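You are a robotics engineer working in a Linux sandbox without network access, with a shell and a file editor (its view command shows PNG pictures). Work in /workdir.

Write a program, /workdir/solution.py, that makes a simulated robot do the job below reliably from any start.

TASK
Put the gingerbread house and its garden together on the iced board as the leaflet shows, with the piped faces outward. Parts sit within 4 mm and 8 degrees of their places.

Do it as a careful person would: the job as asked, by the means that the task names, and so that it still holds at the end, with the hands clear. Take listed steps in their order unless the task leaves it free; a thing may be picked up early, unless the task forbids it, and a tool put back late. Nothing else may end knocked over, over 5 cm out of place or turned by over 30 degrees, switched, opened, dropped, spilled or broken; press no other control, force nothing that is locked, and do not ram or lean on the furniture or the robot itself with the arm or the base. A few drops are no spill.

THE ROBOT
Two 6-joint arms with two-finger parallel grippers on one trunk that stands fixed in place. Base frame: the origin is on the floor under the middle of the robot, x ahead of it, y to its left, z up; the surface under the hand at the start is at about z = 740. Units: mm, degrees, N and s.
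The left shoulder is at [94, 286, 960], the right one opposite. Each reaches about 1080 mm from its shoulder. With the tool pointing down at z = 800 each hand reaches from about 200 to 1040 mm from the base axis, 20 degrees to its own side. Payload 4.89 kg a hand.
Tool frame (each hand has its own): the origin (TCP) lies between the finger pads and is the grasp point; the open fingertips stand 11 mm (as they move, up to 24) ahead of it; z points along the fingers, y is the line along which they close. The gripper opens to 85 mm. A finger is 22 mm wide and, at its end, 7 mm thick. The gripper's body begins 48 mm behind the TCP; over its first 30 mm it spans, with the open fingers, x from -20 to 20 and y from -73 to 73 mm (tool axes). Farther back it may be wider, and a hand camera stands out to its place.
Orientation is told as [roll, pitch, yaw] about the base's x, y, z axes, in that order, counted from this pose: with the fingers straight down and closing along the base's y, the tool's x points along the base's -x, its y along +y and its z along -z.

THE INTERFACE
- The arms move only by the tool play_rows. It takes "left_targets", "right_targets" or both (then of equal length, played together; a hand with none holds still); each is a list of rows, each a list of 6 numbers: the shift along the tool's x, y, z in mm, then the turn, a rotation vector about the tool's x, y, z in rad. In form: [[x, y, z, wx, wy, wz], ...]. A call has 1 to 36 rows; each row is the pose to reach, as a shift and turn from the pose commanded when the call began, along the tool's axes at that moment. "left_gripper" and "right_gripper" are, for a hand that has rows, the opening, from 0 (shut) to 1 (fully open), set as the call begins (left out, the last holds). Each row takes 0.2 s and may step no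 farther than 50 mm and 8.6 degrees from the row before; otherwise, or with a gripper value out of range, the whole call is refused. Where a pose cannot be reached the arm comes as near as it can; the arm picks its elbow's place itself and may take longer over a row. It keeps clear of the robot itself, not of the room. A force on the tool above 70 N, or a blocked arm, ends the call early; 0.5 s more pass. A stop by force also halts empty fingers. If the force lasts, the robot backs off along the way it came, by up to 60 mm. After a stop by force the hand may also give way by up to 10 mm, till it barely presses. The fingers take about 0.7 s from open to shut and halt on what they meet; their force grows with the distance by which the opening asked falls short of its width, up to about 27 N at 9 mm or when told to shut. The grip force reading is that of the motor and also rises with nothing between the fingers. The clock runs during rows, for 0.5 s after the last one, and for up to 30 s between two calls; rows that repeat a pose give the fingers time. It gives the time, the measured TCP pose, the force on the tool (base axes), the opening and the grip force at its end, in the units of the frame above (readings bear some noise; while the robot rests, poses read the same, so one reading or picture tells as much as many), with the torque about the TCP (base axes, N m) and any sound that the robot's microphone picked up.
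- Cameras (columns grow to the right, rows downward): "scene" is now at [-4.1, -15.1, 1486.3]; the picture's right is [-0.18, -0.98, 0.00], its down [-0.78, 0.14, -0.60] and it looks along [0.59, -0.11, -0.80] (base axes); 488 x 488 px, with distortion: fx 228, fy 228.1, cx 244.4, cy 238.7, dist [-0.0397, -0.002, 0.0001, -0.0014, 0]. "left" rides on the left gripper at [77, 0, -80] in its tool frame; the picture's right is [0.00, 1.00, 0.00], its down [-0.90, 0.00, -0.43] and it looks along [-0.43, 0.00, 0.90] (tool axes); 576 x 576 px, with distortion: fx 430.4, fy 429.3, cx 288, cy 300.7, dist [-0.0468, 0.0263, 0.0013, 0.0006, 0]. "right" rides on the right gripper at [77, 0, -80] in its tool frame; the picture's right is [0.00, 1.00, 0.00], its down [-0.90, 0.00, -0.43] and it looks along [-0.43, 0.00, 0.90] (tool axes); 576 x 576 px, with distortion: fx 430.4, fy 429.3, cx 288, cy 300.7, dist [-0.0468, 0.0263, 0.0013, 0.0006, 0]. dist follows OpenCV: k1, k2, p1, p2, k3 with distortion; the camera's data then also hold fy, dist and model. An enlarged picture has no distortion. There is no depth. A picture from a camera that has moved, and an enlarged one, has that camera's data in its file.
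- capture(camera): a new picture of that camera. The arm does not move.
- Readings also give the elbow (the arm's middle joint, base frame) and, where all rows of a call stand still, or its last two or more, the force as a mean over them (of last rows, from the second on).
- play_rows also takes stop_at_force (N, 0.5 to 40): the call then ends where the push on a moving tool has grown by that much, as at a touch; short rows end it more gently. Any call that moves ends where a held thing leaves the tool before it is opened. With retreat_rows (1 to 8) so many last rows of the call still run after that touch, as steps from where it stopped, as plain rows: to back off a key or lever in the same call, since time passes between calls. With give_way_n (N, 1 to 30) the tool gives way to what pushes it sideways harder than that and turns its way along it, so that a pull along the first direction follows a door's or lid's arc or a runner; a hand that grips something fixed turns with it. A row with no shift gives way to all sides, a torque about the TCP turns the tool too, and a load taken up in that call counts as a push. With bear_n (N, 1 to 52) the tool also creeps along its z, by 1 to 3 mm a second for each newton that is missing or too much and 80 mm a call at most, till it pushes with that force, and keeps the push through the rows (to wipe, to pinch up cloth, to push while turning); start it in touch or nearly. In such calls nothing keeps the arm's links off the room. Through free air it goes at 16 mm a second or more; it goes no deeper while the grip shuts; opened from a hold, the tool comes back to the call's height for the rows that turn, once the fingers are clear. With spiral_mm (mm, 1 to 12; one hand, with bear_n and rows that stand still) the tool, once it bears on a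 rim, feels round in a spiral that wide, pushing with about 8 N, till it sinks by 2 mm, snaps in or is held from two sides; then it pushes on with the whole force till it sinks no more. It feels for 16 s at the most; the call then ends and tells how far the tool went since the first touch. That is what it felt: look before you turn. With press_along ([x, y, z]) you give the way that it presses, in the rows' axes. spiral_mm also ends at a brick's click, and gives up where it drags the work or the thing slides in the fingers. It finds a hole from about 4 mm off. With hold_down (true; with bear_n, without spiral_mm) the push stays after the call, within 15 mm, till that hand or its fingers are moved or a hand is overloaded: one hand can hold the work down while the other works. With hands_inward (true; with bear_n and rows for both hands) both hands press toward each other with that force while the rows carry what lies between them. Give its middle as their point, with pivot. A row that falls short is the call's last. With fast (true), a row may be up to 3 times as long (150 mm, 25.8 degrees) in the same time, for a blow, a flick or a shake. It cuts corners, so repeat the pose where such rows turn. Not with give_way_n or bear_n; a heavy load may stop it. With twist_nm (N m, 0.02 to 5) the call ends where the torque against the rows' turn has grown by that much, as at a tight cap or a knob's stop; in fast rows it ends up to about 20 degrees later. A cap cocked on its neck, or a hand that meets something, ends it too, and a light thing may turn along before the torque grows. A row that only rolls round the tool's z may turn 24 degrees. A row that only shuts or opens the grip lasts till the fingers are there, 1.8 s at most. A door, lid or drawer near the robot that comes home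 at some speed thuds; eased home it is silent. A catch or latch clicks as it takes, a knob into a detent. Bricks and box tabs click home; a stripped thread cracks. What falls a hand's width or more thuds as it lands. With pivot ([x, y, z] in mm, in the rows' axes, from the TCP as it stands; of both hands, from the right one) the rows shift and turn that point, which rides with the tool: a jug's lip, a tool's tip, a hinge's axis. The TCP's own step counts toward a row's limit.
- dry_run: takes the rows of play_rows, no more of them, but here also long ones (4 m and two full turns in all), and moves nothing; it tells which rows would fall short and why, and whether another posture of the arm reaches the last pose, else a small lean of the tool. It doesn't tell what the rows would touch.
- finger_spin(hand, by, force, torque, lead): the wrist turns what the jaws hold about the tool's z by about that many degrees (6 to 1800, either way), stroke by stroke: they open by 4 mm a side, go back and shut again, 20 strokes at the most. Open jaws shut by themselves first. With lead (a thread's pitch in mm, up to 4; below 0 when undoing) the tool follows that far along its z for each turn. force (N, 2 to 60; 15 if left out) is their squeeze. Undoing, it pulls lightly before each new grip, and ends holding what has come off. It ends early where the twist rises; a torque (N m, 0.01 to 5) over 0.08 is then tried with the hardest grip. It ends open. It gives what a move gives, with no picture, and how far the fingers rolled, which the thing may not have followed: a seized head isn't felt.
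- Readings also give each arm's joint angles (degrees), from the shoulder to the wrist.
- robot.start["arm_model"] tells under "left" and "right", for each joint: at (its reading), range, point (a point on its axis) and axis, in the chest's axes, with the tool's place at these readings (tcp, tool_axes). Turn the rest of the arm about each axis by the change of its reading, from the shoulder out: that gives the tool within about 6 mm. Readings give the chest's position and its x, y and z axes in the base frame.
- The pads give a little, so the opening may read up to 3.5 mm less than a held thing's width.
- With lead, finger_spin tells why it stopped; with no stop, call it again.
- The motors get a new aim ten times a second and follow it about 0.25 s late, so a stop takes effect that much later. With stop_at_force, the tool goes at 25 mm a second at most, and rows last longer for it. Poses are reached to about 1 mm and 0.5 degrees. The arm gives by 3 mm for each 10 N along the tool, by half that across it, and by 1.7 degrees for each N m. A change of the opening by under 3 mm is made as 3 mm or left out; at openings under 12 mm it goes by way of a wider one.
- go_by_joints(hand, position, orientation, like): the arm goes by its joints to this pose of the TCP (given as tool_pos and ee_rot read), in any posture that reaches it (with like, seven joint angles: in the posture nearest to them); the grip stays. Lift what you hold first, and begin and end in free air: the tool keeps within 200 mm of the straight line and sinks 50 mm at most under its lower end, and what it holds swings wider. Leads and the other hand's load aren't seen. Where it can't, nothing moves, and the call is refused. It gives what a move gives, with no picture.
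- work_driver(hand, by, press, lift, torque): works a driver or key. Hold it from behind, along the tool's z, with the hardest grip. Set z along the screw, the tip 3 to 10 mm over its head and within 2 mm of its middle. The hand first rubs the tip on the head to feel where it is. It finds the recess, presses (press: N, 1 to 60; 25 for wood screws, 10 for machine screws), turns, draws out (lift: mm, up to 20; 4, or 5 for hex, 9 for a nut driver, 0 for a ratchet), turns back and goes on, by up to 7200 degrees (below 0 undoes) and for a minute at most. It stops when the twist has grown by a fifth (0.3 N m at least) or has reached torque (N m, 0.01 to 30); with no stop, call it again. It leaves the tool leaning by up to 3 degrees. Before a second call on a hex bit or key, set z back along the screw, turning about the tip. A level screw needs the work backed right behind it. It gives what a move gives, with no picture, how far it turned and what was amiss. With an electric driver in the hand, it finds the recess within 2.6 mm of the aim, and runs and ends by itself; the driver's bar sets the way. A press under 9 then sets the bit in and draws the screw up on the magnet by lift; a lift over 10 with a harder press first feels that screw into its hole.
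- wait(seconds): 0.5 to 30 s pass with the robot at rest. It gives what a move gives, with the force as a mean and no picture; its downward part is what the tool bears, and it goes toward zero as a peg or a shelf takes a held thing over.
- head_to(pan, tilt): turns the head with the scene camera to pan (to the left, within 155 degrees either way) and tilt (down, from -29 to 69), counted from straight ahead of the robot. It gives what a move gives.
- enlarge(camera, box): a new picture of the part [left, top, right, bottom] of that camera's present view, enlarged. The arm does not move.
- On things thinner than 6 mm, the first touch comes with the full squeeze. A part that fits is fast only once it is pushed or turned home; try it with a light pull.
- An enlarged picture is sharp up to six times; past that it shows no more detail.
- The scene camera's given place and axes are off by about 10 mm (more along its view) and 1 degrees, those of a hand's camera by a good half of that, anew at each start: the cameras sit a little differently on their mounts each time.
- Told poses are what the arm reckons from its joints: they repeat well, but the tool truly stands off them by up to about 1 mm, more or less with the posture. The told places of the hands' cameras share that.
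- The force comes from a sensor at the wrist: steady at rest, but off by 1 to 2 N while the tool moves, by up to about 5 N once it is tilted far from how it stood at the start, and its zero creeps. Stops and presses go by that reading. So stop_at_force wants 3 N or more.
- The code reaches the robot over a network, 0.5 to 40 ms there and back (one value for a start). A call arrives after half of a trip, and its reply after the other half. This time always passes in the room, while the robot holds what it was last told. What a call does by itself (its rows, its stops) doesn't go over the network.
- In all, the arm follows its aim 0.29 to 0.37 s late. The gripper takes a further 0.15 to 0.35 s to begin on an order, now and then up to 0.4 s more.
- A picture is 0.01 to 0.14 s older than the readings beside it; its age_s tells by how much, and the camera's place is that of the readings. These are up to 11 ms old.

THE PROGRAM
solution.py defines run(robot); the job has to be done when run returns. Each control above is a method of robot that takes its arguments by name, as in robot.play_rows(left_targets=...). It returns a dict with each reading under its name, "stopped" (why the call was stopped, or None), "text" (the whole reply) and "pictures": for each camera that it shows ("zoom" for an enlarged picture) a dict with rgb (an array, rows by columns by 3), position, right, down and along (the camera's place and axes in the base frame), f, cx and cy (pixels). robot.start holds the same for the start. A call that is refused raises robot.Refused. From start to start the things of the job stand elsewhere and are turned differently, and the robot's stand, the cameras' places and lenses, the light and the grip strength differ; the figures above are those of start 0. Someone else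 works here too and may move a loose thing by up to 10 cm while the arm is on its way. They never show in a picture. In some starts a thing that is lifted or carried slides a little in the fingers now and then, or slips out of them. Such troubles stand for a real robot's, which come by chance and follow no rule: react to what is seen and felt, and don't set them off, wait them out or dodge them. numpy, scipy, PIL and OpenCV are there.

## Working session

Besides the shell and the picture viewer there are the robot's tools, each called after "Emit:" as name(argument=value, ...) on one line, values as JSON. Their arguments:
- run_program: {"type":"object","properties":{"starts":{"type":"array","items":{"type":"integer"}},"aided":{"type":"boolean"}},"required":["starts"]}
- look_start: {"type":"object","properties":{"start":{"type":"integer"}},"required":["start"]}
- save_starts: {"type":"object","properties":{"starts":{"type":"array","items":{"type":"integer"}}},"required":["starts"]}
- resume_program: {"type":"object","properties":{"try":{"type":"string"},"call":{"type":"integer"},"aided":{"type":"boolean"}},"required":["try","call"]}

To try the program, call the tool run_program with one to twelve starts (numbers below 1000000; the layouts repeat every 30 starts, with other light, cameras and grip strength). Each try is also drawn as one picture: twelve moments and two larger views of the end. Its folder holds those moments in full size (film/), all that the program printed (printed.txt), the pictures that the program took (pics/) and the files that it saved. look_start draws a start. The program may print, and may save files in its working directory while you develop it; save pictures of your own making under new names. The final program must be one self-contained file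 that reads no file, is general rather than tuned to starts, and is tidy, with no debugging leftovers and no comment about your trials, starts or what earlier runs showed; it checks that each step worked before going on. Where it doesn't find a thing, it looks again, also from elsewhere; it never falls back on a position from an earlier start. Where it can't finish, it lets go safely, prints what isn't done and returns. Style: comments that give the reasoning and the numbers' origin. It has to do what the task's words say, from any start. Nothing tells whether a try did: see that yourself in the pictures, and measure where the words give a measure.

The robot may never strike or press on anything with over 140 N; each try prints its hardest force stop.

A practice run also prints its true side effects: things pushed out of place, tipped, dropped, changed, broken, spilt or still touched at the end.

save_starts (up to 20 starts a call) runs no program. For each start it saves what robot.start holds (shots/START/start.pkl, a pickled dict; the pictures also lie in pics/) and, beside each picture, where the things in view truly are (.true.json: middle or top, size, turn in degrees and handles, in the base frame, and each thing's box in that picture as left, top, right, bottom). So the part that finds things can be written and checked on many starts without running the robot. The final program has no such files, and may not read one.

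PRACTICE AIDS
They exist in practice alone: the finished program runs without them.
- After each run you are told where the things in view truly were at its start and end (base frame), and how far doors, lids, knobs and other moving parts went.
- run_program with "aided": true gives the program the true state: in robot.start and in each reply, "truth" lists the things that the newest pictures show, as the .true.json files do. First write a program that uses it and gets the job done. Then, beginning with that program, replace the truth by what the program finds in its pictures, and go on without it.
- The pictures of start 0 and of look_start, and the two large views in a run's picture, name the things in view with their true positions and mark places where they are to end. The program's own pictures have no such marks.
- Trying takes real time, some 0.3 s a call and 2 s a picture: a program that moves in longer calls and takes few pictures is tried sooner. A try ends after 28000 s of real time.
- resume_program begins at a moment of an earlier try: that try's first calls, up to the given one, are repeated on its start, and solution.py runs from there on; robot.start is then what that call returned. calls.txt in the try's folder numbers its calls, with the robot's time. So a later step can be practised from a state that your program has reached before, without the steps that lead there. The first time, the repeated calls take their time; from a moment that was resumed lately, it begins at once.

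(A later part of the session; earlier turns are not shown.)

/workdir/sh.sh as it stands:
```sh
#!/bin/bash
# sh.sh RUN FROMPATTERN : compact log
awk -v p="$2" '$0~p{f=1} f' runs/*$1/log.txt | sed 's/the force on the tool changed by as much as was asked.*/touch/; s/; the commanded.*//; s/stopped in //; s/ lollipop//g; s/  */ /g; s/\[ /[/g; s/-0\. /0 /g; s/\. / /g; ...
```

Emit:
run_program(starts=[30,36,37,38,40,43,44,45,48,50,52,55], aided=true)

```text
start 30: the program ran to its end; ended at 1095 s after 662 calls; force stops 0; side effects: none; picture: runs/041_start30/film.png
truly, at the start (base frame, mm): iced cake board middle [709.0, -69.0, 755.0], turned 101.0 degrees; gingerbread wall middle [814.0, -331.0, 785.0], turned 114.0 degrees; door gable middle [704.0, -379.0, 812.0], turned 114.0 degrees; gingerbread roof middle [659.0, 254.0, 797.0], turned 91.0 degrees; gingerbread wall middle [759.0, -355.0, 785.0], turned 114.0 degrees; window gable middle [649.0, -403.0, 812.0], turned 114.0 degrees; gingerbread roof middle [599.0, 253.0, 797.0], turned 91.0 degrees; tall tree biscuit middle [721.0, 185.0, 794.0], turned 91.0 degrees; short tree biscuit middle [718.0, 325.0, 780.0], turned 91.0 degrees; gingerbread fence middle [719.0, 255.0, 768.0], turned 91.0 degrees; red lollipop middle [533.0, 270.0, 748.0], turned 9.0 degrees; yellow lollipop middle [899.0, 149.0, 748.0], turned -58.0 degrees; candy stick middle [834.0, 257.0, 765.0], turned 91.0 degrees; leaflet middle [393.0, -126.0, 873.0], turned 94.0 degrees; biscuit rack middle [719.0, 255.0, 752.0], turned 91.0 degrees
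truly, at the end (base frame, mm): iced cake board middle [709.0, -69.0, 755.0], turned 101.0 degrees; gingerbread wall middle [673.0, -37.0, 791.0], turned -169.0 degrees; door gable middle [719.0, -69.0, 818.0], turned 101.0 degrees; gingerbread roof middle [675.0, -41.0, 849.0], turned -169.0 degrees; gingerbread wall middle [687.0, -115.0, 791.0], turned 11.0 degrees; window gable middle [641.0, -84.0, 818.0], turned -79.0 degrees; gingerbread roof middle [687.0, -112.0, 849.0], turned 11.0 degrees; tall tree biscuit middle [777.0, -157.0, 800.0], turned 101.0 degrees; short tree biscuit middle [740.0, 35.0, 786.0], turned 101.0 degrees; gingerbread fence middle [789.0, -55.0, 774.0], turned 101.0 degrees; red lollipop middle [798.0, -106.0, 786.0], turned -24.0 degrees; yellow lollipop middle [778.0, -3.0, 786.0], turned -65.0 degrees; candy stick middle [680.0, -76.0, 887.0], turned -169.0 degrees
Trying again, as the yellow lollipop has slipped out.
Trying again, as the yellow lollipop has slipped out.
The house and its garden are together.

start 36: the program ran to its end; ended at 739 s after 471 calls; force stops 0; side effects: none; picture: runs/041_start36/film.png
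truly, at the start (base frame, mm): iced cake board middle [773.0, -176.0, 755.0], turned 85.0 degrees; gingerbread wall middle [911.0, -410.0, 785.0], turned 94.0 degrees; door gable middle [791.0, -418.0, 812.0], turned 94.0 degrees; gingerbread roof middle [756.0, 146.0, 797.0], turned 91.0 degrees; gingerbread wall middle [851.0, -414.0, 785.0], turned 94.0 degrees; window gable middle [732.0, -422.0, 812.0], turned 94.0 degrees; gingerbread roof middle [696.0, 146.0, 797.0], turned 91.0 degrees; tall tree biscuit middle [817.0, 77.0, 794.0], turned 91.0 degrees; short tree biscuit middle [816.0, 217.0, 780.0], turned 91.0 degrees; gingerbread fence middle [816.0, 147.0, 768.0], turned 91.0 degrees; yellow lollipop middle [986.0, 172.0, 748.0], turned 150.0 degrees; candy stick middle [931.0, 148.0, 765.0], turned 91.0 degrees; leaflet middle [498.0, -65.0, 873.0], turned 79.0 degrees; biscuit rack middle [821.0, -416.0, 751.0], turned 94.0 degrees; biscuit rack middle [816.0, 147.0, 752.0], turned 91.0 degrees
truly, at the end (base frame, mm): iced cake board middle [773.0, -176.0, 755.0], turned 85.0 degrees; gingerbread wall middle [746.0, -135.0, 791.0], turned 175.0 degrees; door gable middle [782.0, -178.0, 818.0], turned 85.0 degrees; gingerbread roof middle [746.0, -139.0, 850.0], turned 175.0 degrees; gingerbread wall middle [739.0, -214.0, 791.0], turned -5.0 degrees; window gable middle [703.0, -172.0, 818.0], turned -95.0 degrees; gingerbread roof middle [740.0, -211.0, 850.0], turned -5.0 degrees; tall tree biscuit middle [814.0, -278.0, 800.0], turned 85.0 degrees; short tree biscuit middle [830.0, -83.0, 786.0], turned 86.0 degrees; gingerbread fence middle [854.0, -183.0, 774.0], turned 86.0 degrees; red lollipop middle [1012.0, -18.0, 747.0], turned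 -148.0 degrees; yellow lollipop middle [986.0, 172.0, 748.0], turned 150.0 degrees; candy stick middle [742.0, -175.0, 887.0], turned 175.0 degrees
Stopped, as the red lollipop can't be brought to its place.
Not in place: red lollipop, yellow lollipop.

start 37: the program ran to its end; ended at 895 s after 520 calls; force stops 0; side effects: none; picture: runs/041_start37/film.png
truly, at the start (base frame, mm): iced cake board middle [760.0, -107.0, 755.0], turned -176.0 degrees; gingerbread wall middle [887.0, -328.0, 785.0], turned 103.0 degrees; door gable middle [770.0, -355.0, 812.0], turned 103.0 degrees; gingerbread roof middle [726.0, 267.0, 797.0], turned 78.0 degrees; gingerbread wall middle [829.0, -342.0, 785.0], turned 103.0 degrees; window gable middle [712.0, -369.0, 812.0], turned 103.0 degrees; gingerbread roof middle [667.0, 279.0, 797.0], turned 78.0 degrees; tall tree biscuit middle [770.0, 186.0, 794.0], turned 78.0 degrees; short tree biscuit middle [799.0, 323.0, 780.0], turned 78.0 degrees; gingerbread fence middle [785.0, 254.0, 768.0], turned 78.0 degrees; red lollipop middle [818.0, 148.0, 753.0], turned -10.0 degrees; yellow lollipop middle [931.0, 83.0, 748.0], turned -162.0 degrees; candy stick middle [897.0, 231.0, 765.0], turned 78.0 degrees; leaflet middle [446.0, -88.0, 873.0], turned 93.0 degrees; biscuit rack middle [785.0, 254.0, 752.0], turned 78.0 degrees
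truly, at the end (base frame, mm): iced cake board middle [761.0, -107.0, 755.0], turned -176.0 degrees; gingerbread wall middle [724.0, -139.0, 791.0], turned -85.0 degrees; door gable middle [761.0, -96.0, 818.0], turned -176.0 degrees; gingerbread roof middle [728.0, -138.0, 850.0], turned -86.0 degrees; gingerbread wall middle [803.0, -133.0, 791.0], turned 95.0 degrees; window gable middle [767.0, -176.0, 818.0], turned 4.0 degrees; gingerbread roof middle [800.0, -132.0, 850.0], turned 94.0 degrees; tall tree biscuit middle [854.0, -49.0, 800.0], turned -176.0 degrees; short tree biscuit middle [659.0, -64.0, 786.0], turned -176.0 degrees; gingerbread fence middle [826.0, 35.0, 743.0], turned 104.0 degrees; red lollipop middle [818.0, 148.0, 753.0], turned -13.0 degrees; yellow lollipop middle [931.0, 83.0, 748.0], turned -162.0 degrees; candy stick middle [764.0, -137.0, 887.0], turned -86.0 degrees
Trying again, as the arm stopped: stopped in row 5 (left hand): the held thing left the tool; the commanded pose is now the measured one.
Stopped, as the fence is nowhere to be seen.
Not in place: fence, red lollipop, yellow lollipop.

start 38: the program ran to its end; ended at 966 s after 675 calls; force stops 0; side effects: none; picture: runs/041_start38/film.png
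truly, at the start (base frame, mm): iced cake board middle [766.0, -196.0, 755.0], turned 85.0 degrees; gingerbread wall middle [851.0, -486.0, 785.0], turned 111.0 degrees; door gable middle [739.0, -528.0, 812.0], turned 111.0 degrees; gingerbread roof middle [718.0, 71.0, 797.0], turned 88.0 degrees; gingerbread wall middle [795.0, -507.0, 785.0], turned 111.0 degrees; window gable middle [683.0, -550.0, 812.0], turned 111.0 degrees; gingerbread roof middle [658.0, 73.0, 797.0], turned 88.0 degrees; tall tree biscuit middle [776.0, 0.0, 794.0], turned 88.0 degrees; short tree biscuit middle [780.0, 140.0, 780.0], turned 88.0 degrees; gingerbread fence middle [778.0, 70.0, 768.0], turned 88.0 degrees; red lollipop middle [908.0, -147.0, 748.0], turned 175.0 degrees; yellow lollipop middle [936.0, -64.0, 748.0], turned -76.0 degrees; candy stick middle [893.0, 66.0, 765.0], turned 88.0 degrees; leaflet middle [499.0, -261.0, 873.0], turned 87.0 degrees; biscuit rack middle [778.0, 70.0, 752.0], turned 88.0 degrees; biscuit rack middle [767.0, -518.0, 751.0], turned 111.0 degrees
truly, at the end (base frame, mm): iced cake board middle [766.0, -196.0, 755.0], turned 85.0 degrees; gingerbread wall middle [740.0, -155.0, 791.0], turned 175.0 degrees; door gable middle [775.0, -198.0, 818.0], turned 85.0 degrees; gingerbread roof middle [738.0, -159.0, 850.0], turned 175.0 degrees; gingerbread wall middle [732.0, -234.0, 791.0], turned -5.0 degrees; window gable middle [696.0, -191.0, 818.0], turned -95.0 degrees; gingerbread roof middle [733.0, -231.0, 850.0], turned -5.0 degrees; tall tree biscuit middle [806.0, -299.0, 800.0], turned 85.0 degrees; short tree biscuit middle [824.0, -104.0, 786.0], turned 84.0 degrees; gingerbread fence middle [847.0, -204.0, 774.0], turned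 85.0 degrees; red lollipop middle [840.0, -257.0, 786.0], turned -153.0 degrees; yellow lollipop middle [851.0, -153.0, 786.0], turned -60.0 degrees; candy stick middle [734.0, -195.0, 887.0], turned 175.0 degrees
Trying again, as the red lollipop doesn't go into its seat.
The house and its garden are together.

start 40: the program ran to its end; ended at 1126 s after 673 calls; force stops 0; side effects: ginger roof1 broken; picture: runs/041_start40/film.png
truly, at the start (base frame, mm): iced cake board middle [755.0, 112.0, 755.0], turned -129.0 degrees; gingerbread wall middle [893.0, 430.0, 785.0], turned -157.0 degrees; door gable middle [940.0, 319.0, 812.0], turned -157.0 degrees; gingerbread roof middle [576.0, -156.0, 797.0], turned -135.0 degrees; gingerbread wall middle [916.0, 374.0, 785.0], turned -157.0 degrees; window gable middle [963.0, 264.0, 812.0], turned -157.0 degrees; gingerbread roof middle [618.0, -198.0, 797.0], turned -135.0 degrees; tall tree biscuit middle [583.0, -64.0, 794.0], turned -135.0 degrees; short tree biscuit middle [484.0, -163.0, 780.0], turned -135.0 degrees; gingerbread fence middle [533.0, -113.0, 768.0], turned -135.0 degrees; red lollipop middle [631.0, -238.0, 752.0], turned 75.0 degrees; yellow lollipop middle [509.0, 126.0, 748.0], turned 144.0 degrees; candy stick middle [452.0, -32.0, 765.0], turned -135.0 degrees; biscuit rack middle [533.0, -113.0, 752.0], turned -135.0 degrees; leaflet middle [980.0, -53.0, 873.0], turned -141.0 degrees; biscuit rack middle [928.0, 347.0, 751.0], turned -157.0 degrees
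truly, at the end (base frame, mm): iced cake board middle [755.0, 112.0, 755.0], turned -129.0 degrees; gingerbread wall middle [754.0, 63.0, 791.0], turned -39.0 degrees; door gable middle [748.0, 120.0, 818.0], turned -129.0 degrees; gingerbread roof middle [757.0, 67.0, 849.0], turned -39.0 degrees; gingerbread wall middle [804.0, 125.0, 791.0], turned 141.0 degrees; window gable middle [811.0, 69.0, 818.0], turned 51.0 degrees; gingerbread roof middle [802.0, 122.0, 849.0], turned 141.0 degrees; tall tree biscuit middle [778.0, 220.0, 800.0], turned -128.0 degrees; short tree biscuit middle [655.0, 67.0, 786.0], turned -128.0 degrees; gingerbread fence middle [692.0, 164.0, 774.0], turned -129.0 degrees; red lollipop middle [726.0, 204.0, 786.0], turned 24.0 degrees; yellow lollipop middle [661.0, 123.0, 786.0], turned -26.0 degrees; candy stick middle [779.0, 95.0, 887.0], turned -39.0 degrees
Trying again, as the red lollipop has slipped out.
Trying again, as the red lollipop has slipped out.
Trying again, as the red lollipop has slipped out.
Trying again, as the red lollipop has slipped out.
The house and its garden are together.

start 43: the program ran to its end; ended at 988 s after 647 calls; force stops 0; side effects: none; picture: runs/041_start43/film.png
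truly, at the start (base frame, mm): iced cake board middle [798.0, -238.0, 755.0], turned -4.0 degrees; gingerbread wall middle [951.0, -515.0, 785.0], turned 77.0 degrees; door gable middle [834.0, -489.0, 812.0], turned 77.0 degrees; gingerbread roof middle [788.0, 43.0, 797.0], turned 96.0 degrees; gingerbread wall middle [893.0, -502.0, 785.0], turned 77.0 degrees; window gable middle [776.0, -475.0, 812.0], turned 77.0 degrees; gingerbread roof middle [729.0, 37.0, 797.0], turned 96.0 degrees; tall tree biscuit middle [855.0, -20.0, 794.0], turned 96.0 degrees; short tree biscuit middle [841.0, 119.0, 780.0], turned 96.0 degrees; gingerbread fence middle [848.0, 49.0, 768.0], turned 96.0 degrees; yellow lollipop middle [818.0, 192.0, 748.0], turned -93.0 degrees; candy stick middle [962.0, 61.0, 765.0], turned 96.0 degrees; leaflet middle [502.0, -264.0, 873.0], turned 90.0 degrees; biscuit rack middle [863.0, -495.0, 751.0], turned 77.0 degrees; biscuit rack middle [848.0, 49.0, 752.0], turned 96.0 degrees
truly, at the end (base frame, mm): iced cake board middle [798.0, -238.0, 755.0], turned -4.0 degrees; gingerbread wall middle [839.0, -210.0, 791.0], turned 86.0 degrees; door gable middle [797.0, -247.0, 818.0], turned -4.0 degrees; gingerbread roof middle [836.0, -209.0, 849.0], turned 86.0 degrees; gingerbread wall middle [760.0, -205.0, 791.0], turned -94.0 degrees; window gable middle [803.0, -167.0, 818.0], turned 176.0 degrees; gingerbread roof middle [764.0, -204.0, 849.0], turned -94.0 degrees; tall tree biscuit middle [697.0, -280.0, 800.0], turned -4.0 degrees; short tree biscuit middle [893.0, -294.0, 786.0], turned -4.0 degrees; gingerbread fence middle [793.0, -320.0, 774.0], turned -4.0 degrees; red lollipop middle [740.0, -314.0, 786.0], turned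 -37.0 degrees; yellow lollipop middle [845.0, -321.0, 786.0], turned -99.0 degrees; candy stick middle [800.0, -207.0, 887.0], turned 86.0 degrees
Trying again, as the right wall or its seat isn't where it should be.
The house and its garden are together.

start 44: the program ran to its end; ended at 1000 s after 624 calls; force stops 0; side effects: none; picture: runs/041_start44/film.png
truly, at the start (base frame, mm): iced cake board middle [750.0, -109.0, 755.0], turned 91.0 degrees; gingerbread wall middle [925.0, -393.0, 785.0], turned 87.0 degrees; door gable middle [805.0, -388.0, 812.0], turned 87.0 degrees; gingerbread roof middle [689.0, 152.0, 797.0], turned 93.0 degrees; gingerbread wall middle [865.0, -391.0, 785.0], turned 87.0 degrees; window gable middle [745.0, -385.0, 812.0], turned 87.0 degrees; gingerbread roof middle [629.0, 148.0, 797.0], turned 93.0 degrees; tall tree biscuit middle [753.0, 85.0, 794.0], turned 93.0 degrees; short tree biscuit middle [745.0, 225.0, 780.0], turned 93.0 degrees; gingerbread fence middle [749.0, 155.0, 768.0], turned 93.0 degrees; red lollipop middle [893.0, -18.0, 748.0], turned 68.0 degrees; yellow lollipop middle [807.0, 327.0, 748.0], turned -21.0 degrees; candy stick middle [864.0, 161.0, 765.0], turned 93.0 degrees; leaflet middle [466.0, -23.0, 873.0], turned 89.0 degrees; biscuit rack middle [749.0, 155.0, 752.0], turned 93.0 degrees
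truly, at the end (base frame, mm): iced cake board middle [750.0, -109.0, 755.0], turned 91.0 degrees; gingerbread wall middle [721.0, -70.0, 791.0], turned -179.0 degrees; door gable middle [761.0, -110.0, 818.0], turned 90.0 degrees; gingerbread roof middle [721.0, -74.0, 850.0], turned -180.0 degrees; gingerbread wall middle [722.0, -150.0, 791.0], turned 1.0 degrees; window gable middle [681.0, -111.0, 818.0], turned -90.0 degrees; gingerbread roof middle [721.0, -147.0, 850.0], turned 0.0 degrees; tall tree biscuit middle [802.0, -207.0, 800.0], turned 90.0 degrees; short tree biscuit middle [799.0, -11.0, 786.0], turned 91.0 degrees; gingerbread fence middle [833.0, -108.0, 774.0], turned 91.0 degrees; red lollipop middle [831.0, -161.0, 786.0], turned -174.0 degrees; yellow lollipop middle [827.0, -54.0, 786.0], turned -9.0 degrees; candy stick middle [721.0, -111.0, 887.0], turned -180.0 degrees
Trying again, as the red lollipop has slipped out.
The house and its garden are together.

start 45: the program ran to its end; ended at 878 s after 590 calls; force stops 0; side effects: none; picture: runs/041_start45/film.png
truly, at the start (base frame, mm): iced cake board middle [757.0, -214.0, 755.0], turned 86.0 degrees; gingerbread wall middle [859.0, -532.0, 785.0], turned 69.0 degrees; door gable middle [747.0, -489.0, 812.0], turned 69.0 degrees; gingerbread roof middle [693.0, 82.0, 797.0], turned 95.0 degrees; gingerbread wall middle [803.0, -510.0, 785.0], turned 69.0 degrees; window gable middle [691.0, -467.0, 812.0], turned 69.0 degrees; gingerbread roof middle [633.0, 77.0, 797.0], turned 95.0 degrees; tall tree biscuit middle [759.0, 18.0, 794.0], turned 95.0 degrees; short tree biscuit middle [746.0, 157.0, 780.0], turned 95.0 degrees; gingerbread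 fence middle [752.0, 88.0, 768.0], turned 95.0 degrees; red lollipop middle [793.0, 154.0, 758.0], turned 108.0 degrees; yellow lollipop middle [615.0, -51.0, 748.0], turned 1.0 degrees; candy stick middle [867.0, 98.0, 765.0], turned 95.0 degrees; leaflet middle [441.0, -278.0, 873.0], turned 87.0 degrees; biscuit rack middle [752.0, 88.0, 752.0], turned 95.0 degrees; biscuit rack middle [775.0, -500.0, 751.0], turned 69.0 degrees
truly, at the end (base frame, mm): iced cake board middle [757.0, -214.0, 755.0], turned 86.0 degrees; gingerbread wall middle [730.0, -173.0, 791.0], turned 176.0 degrees; door gable middle [767.0, -216.0, 818.0], turned 86.0 degrees; gingerbread roof middle [730.0, -176.0, 850.0], turned 176.0 degrees; gingerbread wall middle [725.0, -252.0, 791.0], turned -4.0 degrees; window gable middle [687.0, -210.0, 818.0], turned -94.0 degrees; gingerbread roof middle [726.0, -249.0, 850.0], turned -4.0 degrees; tall tree biscuit middle [801.0, -316.0, 800.0], turned 86.0 degrees; short tree biscuit middle [813.0, -120.0, 786.0], turned 87.0 degrees; gingerbread fence middle [839.0, -219.0, 774.0], turned 87.0 degrees; red lollipop middle [833.0, -273.0, 786.0], turned -78.0 degrees; yellow lollipop middle [841.0, -169.0, 786.0], turned -174.0 degrees; candy stick middle [727.0, -213.0, 887.0], turned 176.0 degrees
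The house and its garden are together.

start 48: the program ran to its end; ended at 877 s after 576 calls; force stops 0; side effects: none; picture: runs/041_start48/film.png
truly, at the start (base frame, mm): iced cake board middle [688.0, -168.0, 755.0], turned 80.0 degrees; gingerbread wall middle [818.0, -550.0, 785.0], turned 53.0 degrees; door gable middle [723.0, -477.0, 812.0], turned 53.0 degrees; gingerbread roof middle [658.0, 109.0, 797.0], turned 88.0 degrees; gingerbread wall middle [770.0, -513.0, 785.0], turned 53.0 degrees; window gable middle [675.0, -440.0, 812.0], turned 53.0 degrees; gingerbread roof middle [598.0, 111.0, 797.0], turned 88.0 degrees; tall tree biscuit middle [716.0, 38.0, 794.0], turned 88.0 degrees; short tree biscuit middle [720.0, 178.0, 780.0], turned 88.0 degrees; red lollipop middle [862.0, -66.0, 748.0], turned -140.0 degrees; yellow lollipop middle [887.0, 170.0, 750.0], turned 115.0 degrees; candy stick middle [832.0, 104.0, 765.0], turned 88.0 degrees; biscuit rack middle [746.0, -495.0, 751.0], turned 53.0 degrees; leaflet middle [406.0, -241.0, 873.0], turned 99.0 degrees; biscuit rack middle [718.0, 108.0, 752.0], turned 88.0 degrees
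truly, at the end (base frame, mm): iced cake board middle [688.0, -168.0, 755.0], turned 80.0 degrees; gingerbread wall middle [667.0, -124.0, 791.0], turned 170.0 degrees; door gable middle [699.0, -171.0, 818.0], turned 80.0 degrees; gingerbread roof middle [665.0, -128.0, 850.0], turned 170.0 degrees; gingerbread wall middle [652.0, -203.0, 791.0], turned -10.0 degrees; window gable middle [619.0, -156.0, 818.0], turned -101.0 degrees; gingerbread roof middle [653.0, -199.0, 850.0], turned -10.0 degrees; tall tree biscuit middle [721.0, -274.0, 800.0], turned 80.0 degrees; short tree biscuit middle [755.0, -81.0, 786.0], turned 79.0 degrees; gingerbread fence middle [768.0, -183.0, 774.0], turned 80.0 degrees; red lollipop middle [758.0, -234.0, 786.0], turned -126.0 degrees; yellow lollipop middle [774.0, -132.0, 786.0], turned 23.0 degrees; candy stick middle [659.0, -164.0, 887.0], turned 170.0 degrees
The house and its garden are together.

start 50: the program ran to its end; ended at 1080 s after 586 calls; force stops 0; side effects: ginger red on the floor; picture: runs/041_start50/film.png
truly, at the start (base frame, mm): iced cake board middle [785.0, -151.0, 755.0], turned 90.0 degrees; gingerbread wall middle [916.0, -475.0, 785.0], turned 84.0 degrees; door gable middle [797.0, -463.0, 812.0], turned 84.0 degrees; gingerbread roof middle [795.0, 114.0, 797.0], turned 90.0 degrees; gingerbread wall middle [856.0, -469.0, 785.0], turned 84.0 degrees; window gable middle [737.0, -457.0, 812.0], turned 84.0 degrees; gingerbread roof middle [735.0, 114.0, 797.0], turned 90.0 degrees; tall tree biscuit middle [856.0, 44.0, 794.0], turned 90.0 degrees; short tree biscuit middle [855.0, 184.0, 780.0], turned 90.0 degrees; gingerbread fence middle [855.0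, 114.0, 768.0], turned 90.0 degrees; red lollipop middle [964.0, -146.0, 748.0], turned 156.0 degrees; yellow lollipop middle [775.0, 274.0, 748.0], turned 20.0 degrees; candy stick middle [970.0, 115.0, 765.0], turned 90.0 degrees; leaflet middle [513.0, -91.0, 873.0], turned 97.0 degrees; biscuit rack middle [855.0, 114.0, 752.0], turned 90.0 degrees
truly, at the end (base frame, mm): iced cake board middle [785.0, -151.0, 755.0], turned 90.0 degrees; gingerbread wall middle [755.0, -112.0, 791.0], turned -179.0 degrees; door gable middle [795.0, -152.0, 818.0], turned 90.0 degrees; gingerbread roof middle [755.0, -116.0, 850.0], turned -180.0 degrees; gingerbread wall middle [755.0, -192.0, 791.0], turned 1.0 degrees; window gable middle [716.0, -152.0, 818.0], turned -90.0 degrees; gingerbread roof middle [755.0, -189.0, 850.0], turned 0.0 degrees; tall tree biscuit middle [835.0, -250.0, 800.0], turned 90.0 degrees; short tree biscuit middle [834.0, -54.0, 786.0], turned 91.0 degrees; gingerbread fence middle [867.0, -152.0, 774.0], turned 90.0 degrees; red lollipop middle [1732.0, -138.0, 8.0], turned -51.0 degrees; yellow lollipop middle [775.0, 274.0, 748.0], turned 20.0 degrees; candy stick middle [755.0, -152.0, 887.0], turned -180.0 degrees
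Trying again, as the red lollipop has slipped out.
Trying again, as the red lollipop has slipped out.
Stopped, as the red lollipop is nowhere to be seen.
Not in place: red lollipop, yellow lollipop.

start 52: the program ran to its end; ended at 880 s after 597 calls; force stops 0; side effects: none; picture: runs/041_start52/film.png
truly, at the start (base frame, mm): iced cake board middle [811.0, -244.0, 755.0], turned -90.0 degrees; gingerbread wall middle [905.0, -502.0, 785.0], turned 90.0 degrees; door gable middle [785.0, -503.0, 812.0], turned 90.0 degrees; gingerbread roof middle [764.0, 81.0, 797.0], turned 101.0 degrees; gingerbread wall middle [845.0, -502.0, 785.0], turned 90.0 degrees; window gable middle [725.0, -503.0, 812.0], turned 90.0 degrees; gingerbread roof middle [705.0, 70.0, 797.0], turned 101.0 degrees; tall tree biscuit middle [836.0, 23.0, 794.0], turned 101.0 degrees; short tree biscuit middle [810.0, 161.0, 780.0], turned 101.0 degrees; gingerbread fence middle [823.0, 92.0, 768.0], turned 101.0 degrees; red lollipop middle [1022.0, 124.0, 742.0], turned -81.0 degrees; yellow lollipop middle [665.0, 60.0, 748.0], turned 24.0 degrees; candy stick middle [936.0, 113.0, 765.0], turned 101.0 degrees; leaflet middle [519.0, -202.0, 873.0], turned 89.0 degrees; biscuit rack middle [823.0, 92.0, 752.0], turned 101.0 degrees; biscuit rack middle [815.0, -502.0, 751.0], turned 90.0 degrees
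truly, at the end (base frame, mm): iced cake board middle [811.0, -244.0, 755.0], turned -90.0 degrees; gingerbread wall middle [840.0, -283.0, 791.0], turned 0.0 degrees; door gable middle [800.0, -244.0, 818.0], turned -90.0 degrees; gingerbread roof middle [840.0, -280.0, 850.0], turned 0.0 degrees; gingerbread wall middle [841.0, -204.0, 791.0], turned -180.0 degrees; window gable middle [880.0, -244.0, 818.0], turned 90.0 degrees; gingerbread roof middle [841.0, -208.0, 850.0], turned -180.0 degrees; tall tree biscuit middle [760.0, -147.0, 800.0], turned -91.0 degrees; short tree biscuit middle [761.0, -342.0, 786.0], turned -91.0 degrees; gingerbread fence middle [729.0, -245.0, 774.0], turned -90.0 degrees; red lollipop middle [730.0, -192.0, 786.0], turned 112.0 degrees; yellow lollipop middle [733.0, -299.0, 786.0], turned 175.0 degrees; candy stick middle [839.0, -244.0, 887.0], turned -180.0 degrees
The house and its garden are together.

start 55: the program ran to its end; ended at 928 s after 555 calls; force stops 0; side effects: none; picture: runs/041_start55/film.png
truly, at the start (base frame, mm): iced cake board middle [792.0, -184.0, 755.0], turned -95.0 degrees; gingerbread wall middle [971.0, -443.0, 785.0], turned 95.0 degrees; door gable middle [851.0, -454.0, 812.0], turned 95.0 degrees; gingerbread roof middle [787.0, 147.0, 797.0], turned 82.0 degrees; gingerbread wall middle [911.0, -448.0, 785.0], turned 95.0 degrees; window gable middle [791.0, -459.0, 812.0], turned 95.0 degrees; gingerbread roof middle [728.0, 154.0, 797.0], turned 82.0 degrees; tall tree biscuit middle [837.0, 69.0, 794.0], turned 82.0 degrees; short tree biscuit middle [856.0, 208.0, 780.0], turned 82.0 degrees; red lollipop middle [926.0, 246.0, 748.0], turned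 106.0 degrees; yellow lollipop middle [660.0, 180.0, 748.0], turned -146.0 degrees; candy stick middle [961.0, 123.0, 765.0], turned 82.0 degrees; leaflet middle [504.0, -99.0, 873.0], turned 106.0 degrees; biscuit rack middle [847.0, 139.0, 752.0], turned 82.0 degrees
truly, at the end (base frame, mm): iced cake board middle [792.0, -184.0, 755.0], turned -95.0 degrees; gingerbread wall middle [819.0, -227.0, 791.0], turned -5.0 degrees; door gable middle [782.0, -183.0, 818.0], turned -96.0 degrees; gingerbread roof middle [819.0, -223.0, 850.0], turned -5.0 degrees; gingerbread wall middle [826.0, -147.0, 791.0], turned 175.0 degrees; window gable middle [862.0, -190.0, 818.0], turned 84.0 degrees; gingerbread roof middle [826.0, -151.0, 849.0], turned 175.0 degrees; tall tree biscuit middle [752.0, -82.0, 800.0], turned -95.0 degrees; short tree biscuit middle [734.0, -277.0, 786.0], turned -96.0 degrees; gingerbread fence middle [810.0, 143.0, 768.0], turned 82.0 degrees; red lollipop middle [926.0, 246.0, 748.0], turned 106.0 degrees; yellow lollipop middle [660.0, 180.0, 748.0], turned -146.0 degrees; candy stick middle [822.0, -187.0, 887.0], turned 175.0 degrees
Trying again, as the arm stopped: stopped in row 8 (left hand): the held thing left the tool; the commanded pose is now the measured one.
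Trying again, as the fence isn't where it was.
Stopped, as the fence is nowhere to be seen.
Not in place: fence, red lollipop, yellow lollipop.
```

```bash
cd /workdir; for s in 30 50 44; do echo "== $s"; ./sh.sh 041_start$s "take call [0-9]+ (red|yellow)" 130 | grep -v -E "^plan|cost|max|^ f[0-9]+ s[0-9]+ *$" | head -42; done
```

```text
== 30
take call 460 red ('left', 'last', 'tilt 21/57')
 f95 s180 red [0.1 0.1 0.2 0.6 -1 0 ] 0.95;
 jaws 22.1 -> 22.3, 0.6 N
 jaws 21.4 -> 22.3, 1.7 N
 f97 s183 red [0 0 0.1 0.1 1.5 0 ] 0.84;
put call 479 red ('left', 'last', 'tilt 21/57') seat
 f99 s186 red [-0.1 0.1 0 -0.5 1 0 ] 0.92;
 f101 s189 red [0 0 -0.2 -0.6 0.9 0 ] 0.93;
 f103 s192 red [0 0 0 0.6 0.2 0 ] 0.92;
check call 501 red ('left', 'last', 'tilt 21/57')
 f105 s195 red [-0.1 0.1 0 0.9 1.4 0 ] 0.93;
 => off [-0.2 -0.3 0 1.4 1.3 0 ] 0.05
take call 504 yellow ('left', 'last', 'tilt 20/57')
 f107 s198 yellow [0.1 0 0.1 0.8 -0.7 0 ] 0.98;
 jaws 22.1 -> 22.3, 1.0 N
 f109 s201 yellow [0 0.1 0 -0.3 1.2 0 ] 0.97;
put call 519 yellow ('left', 'last', 'tilt 20/57') seat
 f111 s204 yellow [0 0 0 -0.8 -2.4 0 ] 0.90;
 f113 s207 yellow [0 0 -0.1 -0.7 -1.4 0 ] 0.90;
MISHAP call 535 the yellow has slipped out
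search call 540 yellow 
 f118 s210 yellow [-0.3 0.1 -0.1 2.2 6.3 0 ] 0.59;
 f119 s216 yellow [0 0.2 0.1 2.6 0.2 0 ] 0.52;
 f120 s210 yellow [0 0 0 0.3 1.2 0 ] 0.65;
 f121 s219 yellow [-0.1 0 0.1 0.7 2.5 0 ] 0.47;
 f122 s210 yellow [0 0 0 0 0.4 0 ] 0.43;
 f123 s210 yellow [0 0 0 3.1 0 0 ] 0.41;
 f124 s210 yellow [0 0 0 0 0 0] 0.00;
 f125 s210 yellow [0 0.1 -0.2 2.5 0.8 0 ] 0.58;
 f126 s225 yellow [0.2 0.1 0 2.1 1.9 0 ] 0.66;
 red [798 -106.9 803.3] 101.2; yellow [782.7 -5.6 793.4] 11.5;
 search took 128s
take call 588 yellow ('left', 'last', 'tilt 16/54')
 f128 s228 yellow [0 0 0 -0.3 0.5 0 ] 0.78;
 jaws 22.1 -> 22.8, 0.0 N
 jaws 21.9 -> 22.3, 1.6 N
 f130 s231 yellow [0 0 0 -0.7 -1.4 0 ] 0.48;
put call 606 yellow ('left', 'last', 'tilt 16/54') seat
 f132 s234 yellow [0.2 0.2 -0.2 0.1 -0.4 0 ] 0.86;
MISHAP call 616 the yellow has slipped out
search call 619 yellow 
 red [798.3 -107 803.3] 101.2; yellow [-1.4 0 15.5] -32.6;
== 50
take call 460 red ('right', 'spare', 'tilt 34/38')
 f95 s174 red [0.1 0.1 -0.2 0.7 1.4 0 ] 0.94;
 jaws 22.1 -> 22.5, 0.3 N
 jaws 21.6 -> 22.5, 1.8 N
lay call 475 red ('right', 'spare', 'tilt 34/38') seat
check call 480 red ('right', 'spare', 'tilt 34/38')
 f97 s177 red [0 0 0.1 0.1 0.9 0 ] 0.93;
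take call 483 red ('right', 'last', 'tilt 56/29')
 f99 s180 red [0 0 0.1 -0.6 0.2 0 ] 1.00;
 jaws 22.1 -> 22.5, 1.0 N
MISHAP call 496 the red has slipped out
search call 497 red 
 red [-3.6 0 17.3] -3.2; yellow [782.7 256.4 750.1] 15.1;
put call 511 red ('right', 'last', 'tilt 27/27') seat
MISHAP call 514 the red has slipped out
search call 519 red 
 f108 s189 red [0 0 0 0 0 -0] 0.03;
 f109 s189 red [0 0 0 0 0 -0] 0.02;
 f110 s189 red [0 0 0 0 0 0] 0.08;
 f111 s189 red [0 0.1 0 0.1 -0.1 0 ] 0.46;
 f112 s189 red [0 0 0 0.1 0.4 0 ] 0.15;
 f113 s189 red [0 0 0 0 0 0] 0.07;
 f114 s189 red [0 0 0 0 0 0] 0.12;
 f115 s189 red [0 0.1 0 0.1 -0.1 0 ] 0.46;
 f120 s189 red [-0.1 0.1 0 0.5 0.3 0 ] 0.41;
 f121 s189 red [0.1 0 0 0 0 0 ] 0.05;
 f122 s189 red [0 0 0 0 0 0] 0.06;
 f123 s189 red [0.2 0 0 -0.4 -1 0 ] 0.38;
 f124 s189 red [-0.2 0.1 0.4 0.7 1.8 0 ] 0.39;
 f125 s189 red [0 0 0 0 -0.1 0 ] 0.28;
 f126 s189 red [0 0 0 0 0 -0] 0.19;
 f127 s189 red [-0.1 0.2 0.1 1.1 1.7 0 ] 0.38;
 f132 s189 red [-0.1 -0.1 0.2 -0.8 1 0 ] 0.20;
 f133 s189 red [-0.2 0.1 0 0.3 1.3 0 ] 0.43;
 f134 s189 red [0 -0.1 0.1 -0.7 -0.1 0 ] 0.16;
 f135 s189 red [0 0 0 -0.5 0.3 0 ] 0.23;
 f136 s189 red [-0.2 0.1 -0.1 0.3 3 0 ] 0.17;
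 f137 s189 red [-0.1 0 0 0.3 0.4 0 ] 0.10;
 f138 s189 red [-0.2 0 0 0.4 1.8 0 ] 0.23;
 f139 s189 red [-0.1 0 0.2 0.2 0.5 0 ] 0.21;
MISHAP call 584 the red is nowhere to be seen
real 1565s
== 44
take call 446 red ('left', 'spare', 'tilt 21/22')
 f101 s174 red [0 0.2 -0.2 -1.4 2.2 0 ] 0.93;
 jaws 22.1 -> 22.4, 0.0 N
 jaws 21.5 -> 21.9, 1.6 N
lay call 460 red ('left', 'spare', 'tilt 21/22') seat
check call 465 red ('left', 'spare', 'tilt 21/22')
 f103 s177 red [0 0.1 0 -0.2 1 0 ] 0.88;
take call 468 red ('left', 'spare', 'tilt 21/58')
 f105 s180 red [0.1 -0.1 0.2 -0.2 -0.2 0 ] 0.93;
 jaws 22.1 -> 21.9, 1.2 N
 f107 s183 red [0 0.1 0 0.2 0.9 0 ] 0.89;
put call 483 red ('left', 'spare', 'tilt 21/58') seat
MISHAP call 485 the red has slipped out
search call 486 red 
 red [-4 0.3 16.5] -5.2; yellow [800.5 310.6 750.9] -18.4;
put call 500 red ('left', 'spare', 'tilt 58/58') seat
 f113 s192 red [0 0 -0.1 -0.2 -0.8 0 ] 0.91;
 f115 s195 red [0.1 0.1 -0.1 -0.2 -0.7 0 ] 0.89;
 f117 s198 red [0 0 0 -0.7 -0.7 0 ] 0.90;
check call 521 red ('left', 'spare', 'tilt 58/58')
 f119 s201 red [0 0 0 0.1 1.6 0 ] 0.95;
take call 526 red ('right', 'last', 'tilt 12/12')
 f121 s204 red [0 0.1 0 2.7 1.1 0 ] 0.88;
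 jaws 22.1 -> 22.4, 1.1 N
 f123 s207 red [0 0 0 -0.1 1.1 0 ] 0.87;
put call 542 red ('right', 'last', 'tilt 12/12') seat
 f125 s210 red [-0.1 0.1 0 0.1 1.3 0 ] 0.86;
 f127 s213 red [0.1 0 -0.1 -2 -0.5 0 ] 0.87;
 f129 s216 red [-0.1 0 0 1.4 0.1 0 ] 0.81;
check call 565 red ('right', 'last', 'tilt 12/12')
 f131 s219 red [0 0.1 0 0.9 -0.5 0 ] 0.91;
 => off [0.7 0.4 -0.2 0.5 0.3 0 ] 0.11
take call 572 yellow ('left', 'last', 'tilt 45/34')
 f133 s222 yellow [-0.1 0 0 -0.8 1.6 0 ] 0.90;
 jaws 22.1 -> 22.4, 1.2 N
 f135 s225 yellow [0 0.1 0 0 -1.7 0 ] 0.95;
put call 588 yellow ('left', 'last', 'tilt 45/34') seat
 f137 s228 yellow [0 0.1 0 0 -0.9 0 ] 0.95;
 f139 s231 yellow [0 0 0 -0.1 0 0 ] 0.91;
 f141 s234 yellow [0 0 -0.1 0.6 0.2 0 ] 0.90;
check call 610 yellow ('left', 'last', 'tilt 45/34')
 f143 s237 yellow [0 0 0 -0.1 0.4 0 ] 0.89;
```

```bash
cd /workdir && head -16 runs/041_start36/log.txt | cut -c1-330 | tail -11; tail -8 runs/041_start36/log.txt | cut -c1-200; echo; grep -E "roof|jaws" runs/041_start40/log.txt | grep -v fit | sed -n '5,22p' | cut -c1-120; echo; ./sh.sh 041_start43 "take call" 130 | head -24
```

```text
   fit 5 [18, 19, 20] red lollipop [-0.   0.1  0.   1.7  0.6 -0. ] 0.94; max 0.94
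   fit 6 [0, 1, 2] yellow lollipop [ 0.   0.   0.1 -0.2 -0.5  0. ] 0.93; max 0.93
   fit 7 [21, 22, 23] yellow lollipop [ 0.1  0.   0.   1.9 -0.6  0. ] 0.94; max 0.94
   mounts [ 2.98  0.32 -2.95 -0.77  0.24 -0.26] [  8.54  -1.36 -12.52   0.    -0.23  -0.2 ]
   board [ 772.7 -176.3  738.6] 85.4; house rack [ 820.9 -417.2  738.4] 93.8; garden rack [815.9 147.2 739. ] 90.6; leaflet [496.6 -64.  742.2] 78.7; red lollipop [1002.9   -3.3  749.3] 22.4; yellow lollipop [995.3 187.  750.3] -25.3;
   survey took 238s
plan call 65 red lollipop 
   cost inf moves 0
plan call 65 red lollipop  
   cost inf moves 0
plan call 65 yellow lollipop 
   fit 84 [174, 175, 176] fence [-1.2  0.7 -1.3  0.2 -0.1  0.2] 0.79; board [ 0. -0. -0.  0.  0. -0.] 0.47; max 1.00
check call 465 fence ('right', 'last', 'tilt 30/30')
   fit 85 [177, 178, 179] fence [-0.   0.1 -0.1 -0.   0.1  0.1] 0.90; board [ 0.  -0.3  0.2  0.   0.   0. ] 0.51; max 0.99
   => off [-0.   0.1 -0.1 -0.   0.1  0.1] 0.04
plan call 468 red lollipop 
   cost inf moves 0
MISHAP call 468 the red lollipop can't be brought to its place
real 1149s

plan call 219 right roof 
take call 220 right roof ('left', 'last', 'tilt 0/45')
   jaws 4.5 -> 4.3, 37.2 N
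put call 234 right roof ('left', 'last', 'tilt 0/45') seat
peer call 235 right roof 
check call 253 right roof ('left', 'last', 'tilt 0/45')
plan call 256 left roof 
take call 257 left roof ('left', 'last', 'tilt 0/25')
   jaws 4.5 -> 4.3, 36.2 N
put call 270 left roof ('left', 'last', 'tilt 0/25') seat
peer call 273 left roof 
check call 292 left roof ('left', 'last', 'tilt 0/25')
   jaws 7.5 -> 9.6, 25.9 N
   jaws 4.5 -> 5.5, 36.0 N
   jaws 4.5 -> 5.5, 36.8 N
   jaws 4.5 -> 5.2, 37.6 N
   jaws 22.1 -> 22.3, 1.0 N
   jaws 22.1 -> 22.3, 0.6 N

take call 68 red ('right', 'spare', 'tilt 29/29')
 f9 s24 red [0 0.1 0 1.2 0.4 0 ] 0.83;
 jaws 22.1 -> 22.0, 0.0 N
 jaws 21.1 -> 21.6, 1.4 N
lay call 84 red ('right', 'spare', 'tilt 29/29') seat
check call 89 red ('right', 'spare', 'tilt 29/29')
 f11 s27 red [0 0.3 -0.2 -0.5 -1 0 ] 0.92;
plan call 92 red 
 cost 3.8 moves 1
plan call 92 yellow 
 cost 9.8 moves 1
plan call 92 right wall 
 cost 1.5 moves 1
take call 93 right wall ('right', 'last', 'tilt 15/15')
 f12 s30 right wall [-0.2 0.5 -0.1 0.4 -0.1 -0.1] 0.89; house rack [-0.1 0.5 -0.3 0 0 0.1] 0.84;
 jaws 4.5 -> 6.4, 22.8 N
put call 107 right wall ('right', 'last', 'tilt 15/15') seat
 f13 s33 right wall [-0.7 0.2 2.5 -0.4 0 0.2] 0.95; board [-4.3 -2.6 -0.5 0 0 0.8] 0.54;
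 f14 s36 right wall [0.5 0.2 -1.4 0.3 -0.1 0.1] 0.93; board [-2.7 1.1 -0.1 0 0 -0.6] 0.50;
 STOP call 122 row 5 (right hand): touch
 f15 s39 right wall [0.2 0 -0.3 0.1 0 0 ] 0.94; board [-1.4 0.5 -0.2 0 0 -0.3] 0.48;
MISHAP call 125 the right wall or its seat isn't where it should be
search call 127 right wall 
 red [629.4 34.5 750.6] -139.9; yellow [801.2 193.8 750.3] 16.9;
```

```bash
cd /workdir && ./sh.sh 041_start38 "take call [0-9]+ red" 130 | grep -v -E "^plan|cost|max|^ f[0-9]+ s[0-9]+ *$" | head -52; ./sh.sh 041_start55 "take call [0-9]+ fence" 130 | head -32
```

```text
take call 469 red ('left', 'spare', 'tilt 30/54')
 f95 s186 red [0.1 0 0 0.1 0 0 ] 0.92;
 jaws 22.1 -> 22.4, 0.1 N
 jaws 21.5 -> 22.0, 1.0 N
 f97 s189 red [0 0 0.1 0 0.2 0 ] 0.91;
put call 487 red ('left', 'spare', 'tilt 30/54') seat
 f99 s192 red [-0.2 0 0 0.3 -0.4 0 ] 0.93;
 f101 s195 red [-0.1 0.1 0 -0.2 -0.2 0 ] 0.90;
 STOP call 503 row 4 (left hand): touch
 f103 s198 red [-0.1 0.1 0.1 -1.1 0.9 0 ] 0.86;
 f105 s201 red [-0.1 0.1 -0.1 -1.3 0.8 0 ] 0.90;
 STOP call 514 row 5 (left hand): touch
 f107 s204 red [-0.1 0 0 0.1 0.2 0 ] 0.87;
 f109 s207 red [-0.1 0.1 0 -1.7 -0.1 0 ] 0.88;
 STOP call 525 row 4 (left hand): touch
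 f111 s210 red [0 0.1 0.1 1.2 -1.2 0 ] 0.80;
 f113 s213 red [0 0.2 0.1 -0.5 -0.5 0 ] 0.88;
 f115 s216 red [0 0 0 0 -1.7 0 ] 0.78;
 f117 s219 red [0 0 0 -0.9 0.1 0 ] 0.69;
 STOP call 547 row 5 (left hand): touch
 f119 s222 red [0 0.2 0.2 -1.6 -0.2 0 ] 0.91;
MISHAP call 551 the red doesn't go into its seat
put call 553 red ('left', 'spare', 'tilt 52/52') seat
 f121 s225 red [-0.1 0 0 1.8 -0.6 0 ] 0.93;
 f123 s228 red [0 0.1 0 1.8 -0.5 0 ] 0.93;
 f125 s231 red [-0.1 0 0 -0.1 0 0 ] 0.89;
check call 574 red ('left', 'spare', 'tilt 52/52')
 f127 s234 red [0 0 0 -0.7 -0.1 0 ] 0.96;
take call 579 red ('right', 'last', 'tilt 12/12')
 f129 s237 red [0 -0.1 0 -2.6 -1.3 0 ] 0.70;
 jaws 22.1 -> 22.8, 0.3 N
 jaws 21.9 -> 22.0, 0.6 N
 jaws 21.1 -> 22.0, 1.9 N
 f131 s240 red [0.1 0.2 0.1 1.2 -1.1 0 ] 0.68;
put call 600 red ('right', 'last', 'tilt 12/12') seat
 f133 s243 red [0 0 0 -1.2 -1.3 0 ] 0.92;
 f135 s246 red [0 -0.1 -0.1 -1 -1.2 0 ] 0.91;
 f137 s249 red [-0.1 0 0 0.7 1.1 0 ] 0.93;
check call 624 red ('right', 'last', 'tilt 12/12')
 f139 s252 red [0 0 0 0.8 -0.3 0 ] 0.96;
 => off [0.5 0.5 0 0.2 0.3 0 ] 0.09
take call 631 yellow ('left', 'last', 'tilt 38/63')
 f141 s255 yellow [0.1 0 0.1 -0.4 1.6 0 ] 0.92;
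 jaws 22.1 -> 22.8, 1.2 N
 f143 s258 yellow [0.1 0.1 0 -1 0.5 0 ] 0.62;
put call 645 yellow ('left', 'last', 'tilt 38/63') seat
 f145 s261 yellow [0 0.2 -0.1 -0.1 0.4 0 ] 0.94;
 f147 s264 yellow [0 0 0 0.1 0.3 0 ] 0.93;
 f149 s267 yellow [0 0 0 -0.1 -0.3 0 ] 0.93;
check call 667 yellow ('left', 'last', 'tilt 38/63')
 f151 s270 yellow [0 0 -0.1 0.2 -1.5 0 ] 0.94;
 => off [-3.7 -2.1 -0.1 2.8 -6 0 ] 0.54
take call 455 fence ('left', 'last', 'tilt 30/30')
 f80 s174 fence [-0.2 0.1 0 -0.8 0 -0.5] 0.81; garden rack [0.1 -0.2 0.4 0 0 -0.1] 0.81;
 jaws 4.5 -> 6.0, 26.3 N
put call 470 fence ('left', 'last', 'tilt 30/30') seat
 STOP call 471 row 8 (left hand): the held thing left the tool
MISHAP call 471 the arm stopped: row 8 (left hand): the held thing left the tool
search call 474 fence 
 f85 s177 fence [-7.1 1.3 -1.2 -3.5 0.4 0.9] 0.05;
 f86 s177 fence [1.2 1.2 0.3 -7.3 -0.1 0.5] 0.55;
 f87 s177 fence [2.2 0.9 0.4 -7.9 0.2 0.3] 0.66;
 f88 s177 fence [1 0.5 -0.5 -11.3 -0.1 0.2] 0.62;
 red [942.5 251.9 751.4] -41.8; yellow [648.6 195.6 751.2] 28.5;
plan call 487 fence 
 cost 11.0 moves 1
take call 488 fence ('left', 'last', 'tilt 38/37')
 f89 s183 fence [-0.6 -0.1 0 0.9 0 -0.4] 0.20; garden rack [-0.8 -1.1 0.7 0 0 0.1] 0.87;
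MISHAP call 494 the fence isn't where it was
search call 494 fence 
 f94 s186 fence [2 -0.2 0.7 -1.7 0.3 0.2] 0.61;
 f95 s186 fence [3.1 0.8 0.2 -7.8 0.2 0.2] 0.60;
 f96 s186 fence [-2 0.5 0.1 -8.2 0.5 0.3] 0.55;
 f97 s186 fence [0.9 1.2 0.6 -7.3 0.1 0.2] 0.60;
 f98 s186 fence [1.9 -1.3 -4.8 -0.5 -0.6 0.7] 0.44;
 f99 s186 fence [2.4 0.7 -6.9 -1.7 -0.2 0.2] 0.50;
 f100 s186 fence [1.6 0.9 -7.2 -1 -0.6 0 ] 0.41;
 f101 s186 fence [1.1 -0.7 -4.9 -5.5 -0.7 0.3] 0.40;
 f106 s186 fence [3.5 -0.2 -5.6 1.6 -0.9 0.8] 0.49;
 f107 s186 fence [3.5 1.2 -7.5 -1.5 -0.3 0.5] 0.53;
 f108 s186 fence [3.8 1 -6.6 -2.1 -0.5 0.4] 0.45;
 f109 s186 fence [3.9 -0.2 -7.5 -4 -2.4 1.2] 0.45;
 f110 s186 fence [3.5 -0.2 -5.6 1.6 -0.9 0.8] 0.49;
 f111 s186 fence [3.5 1.2 -7.5 -1.5 -0.3 0.5] 0.53;
```

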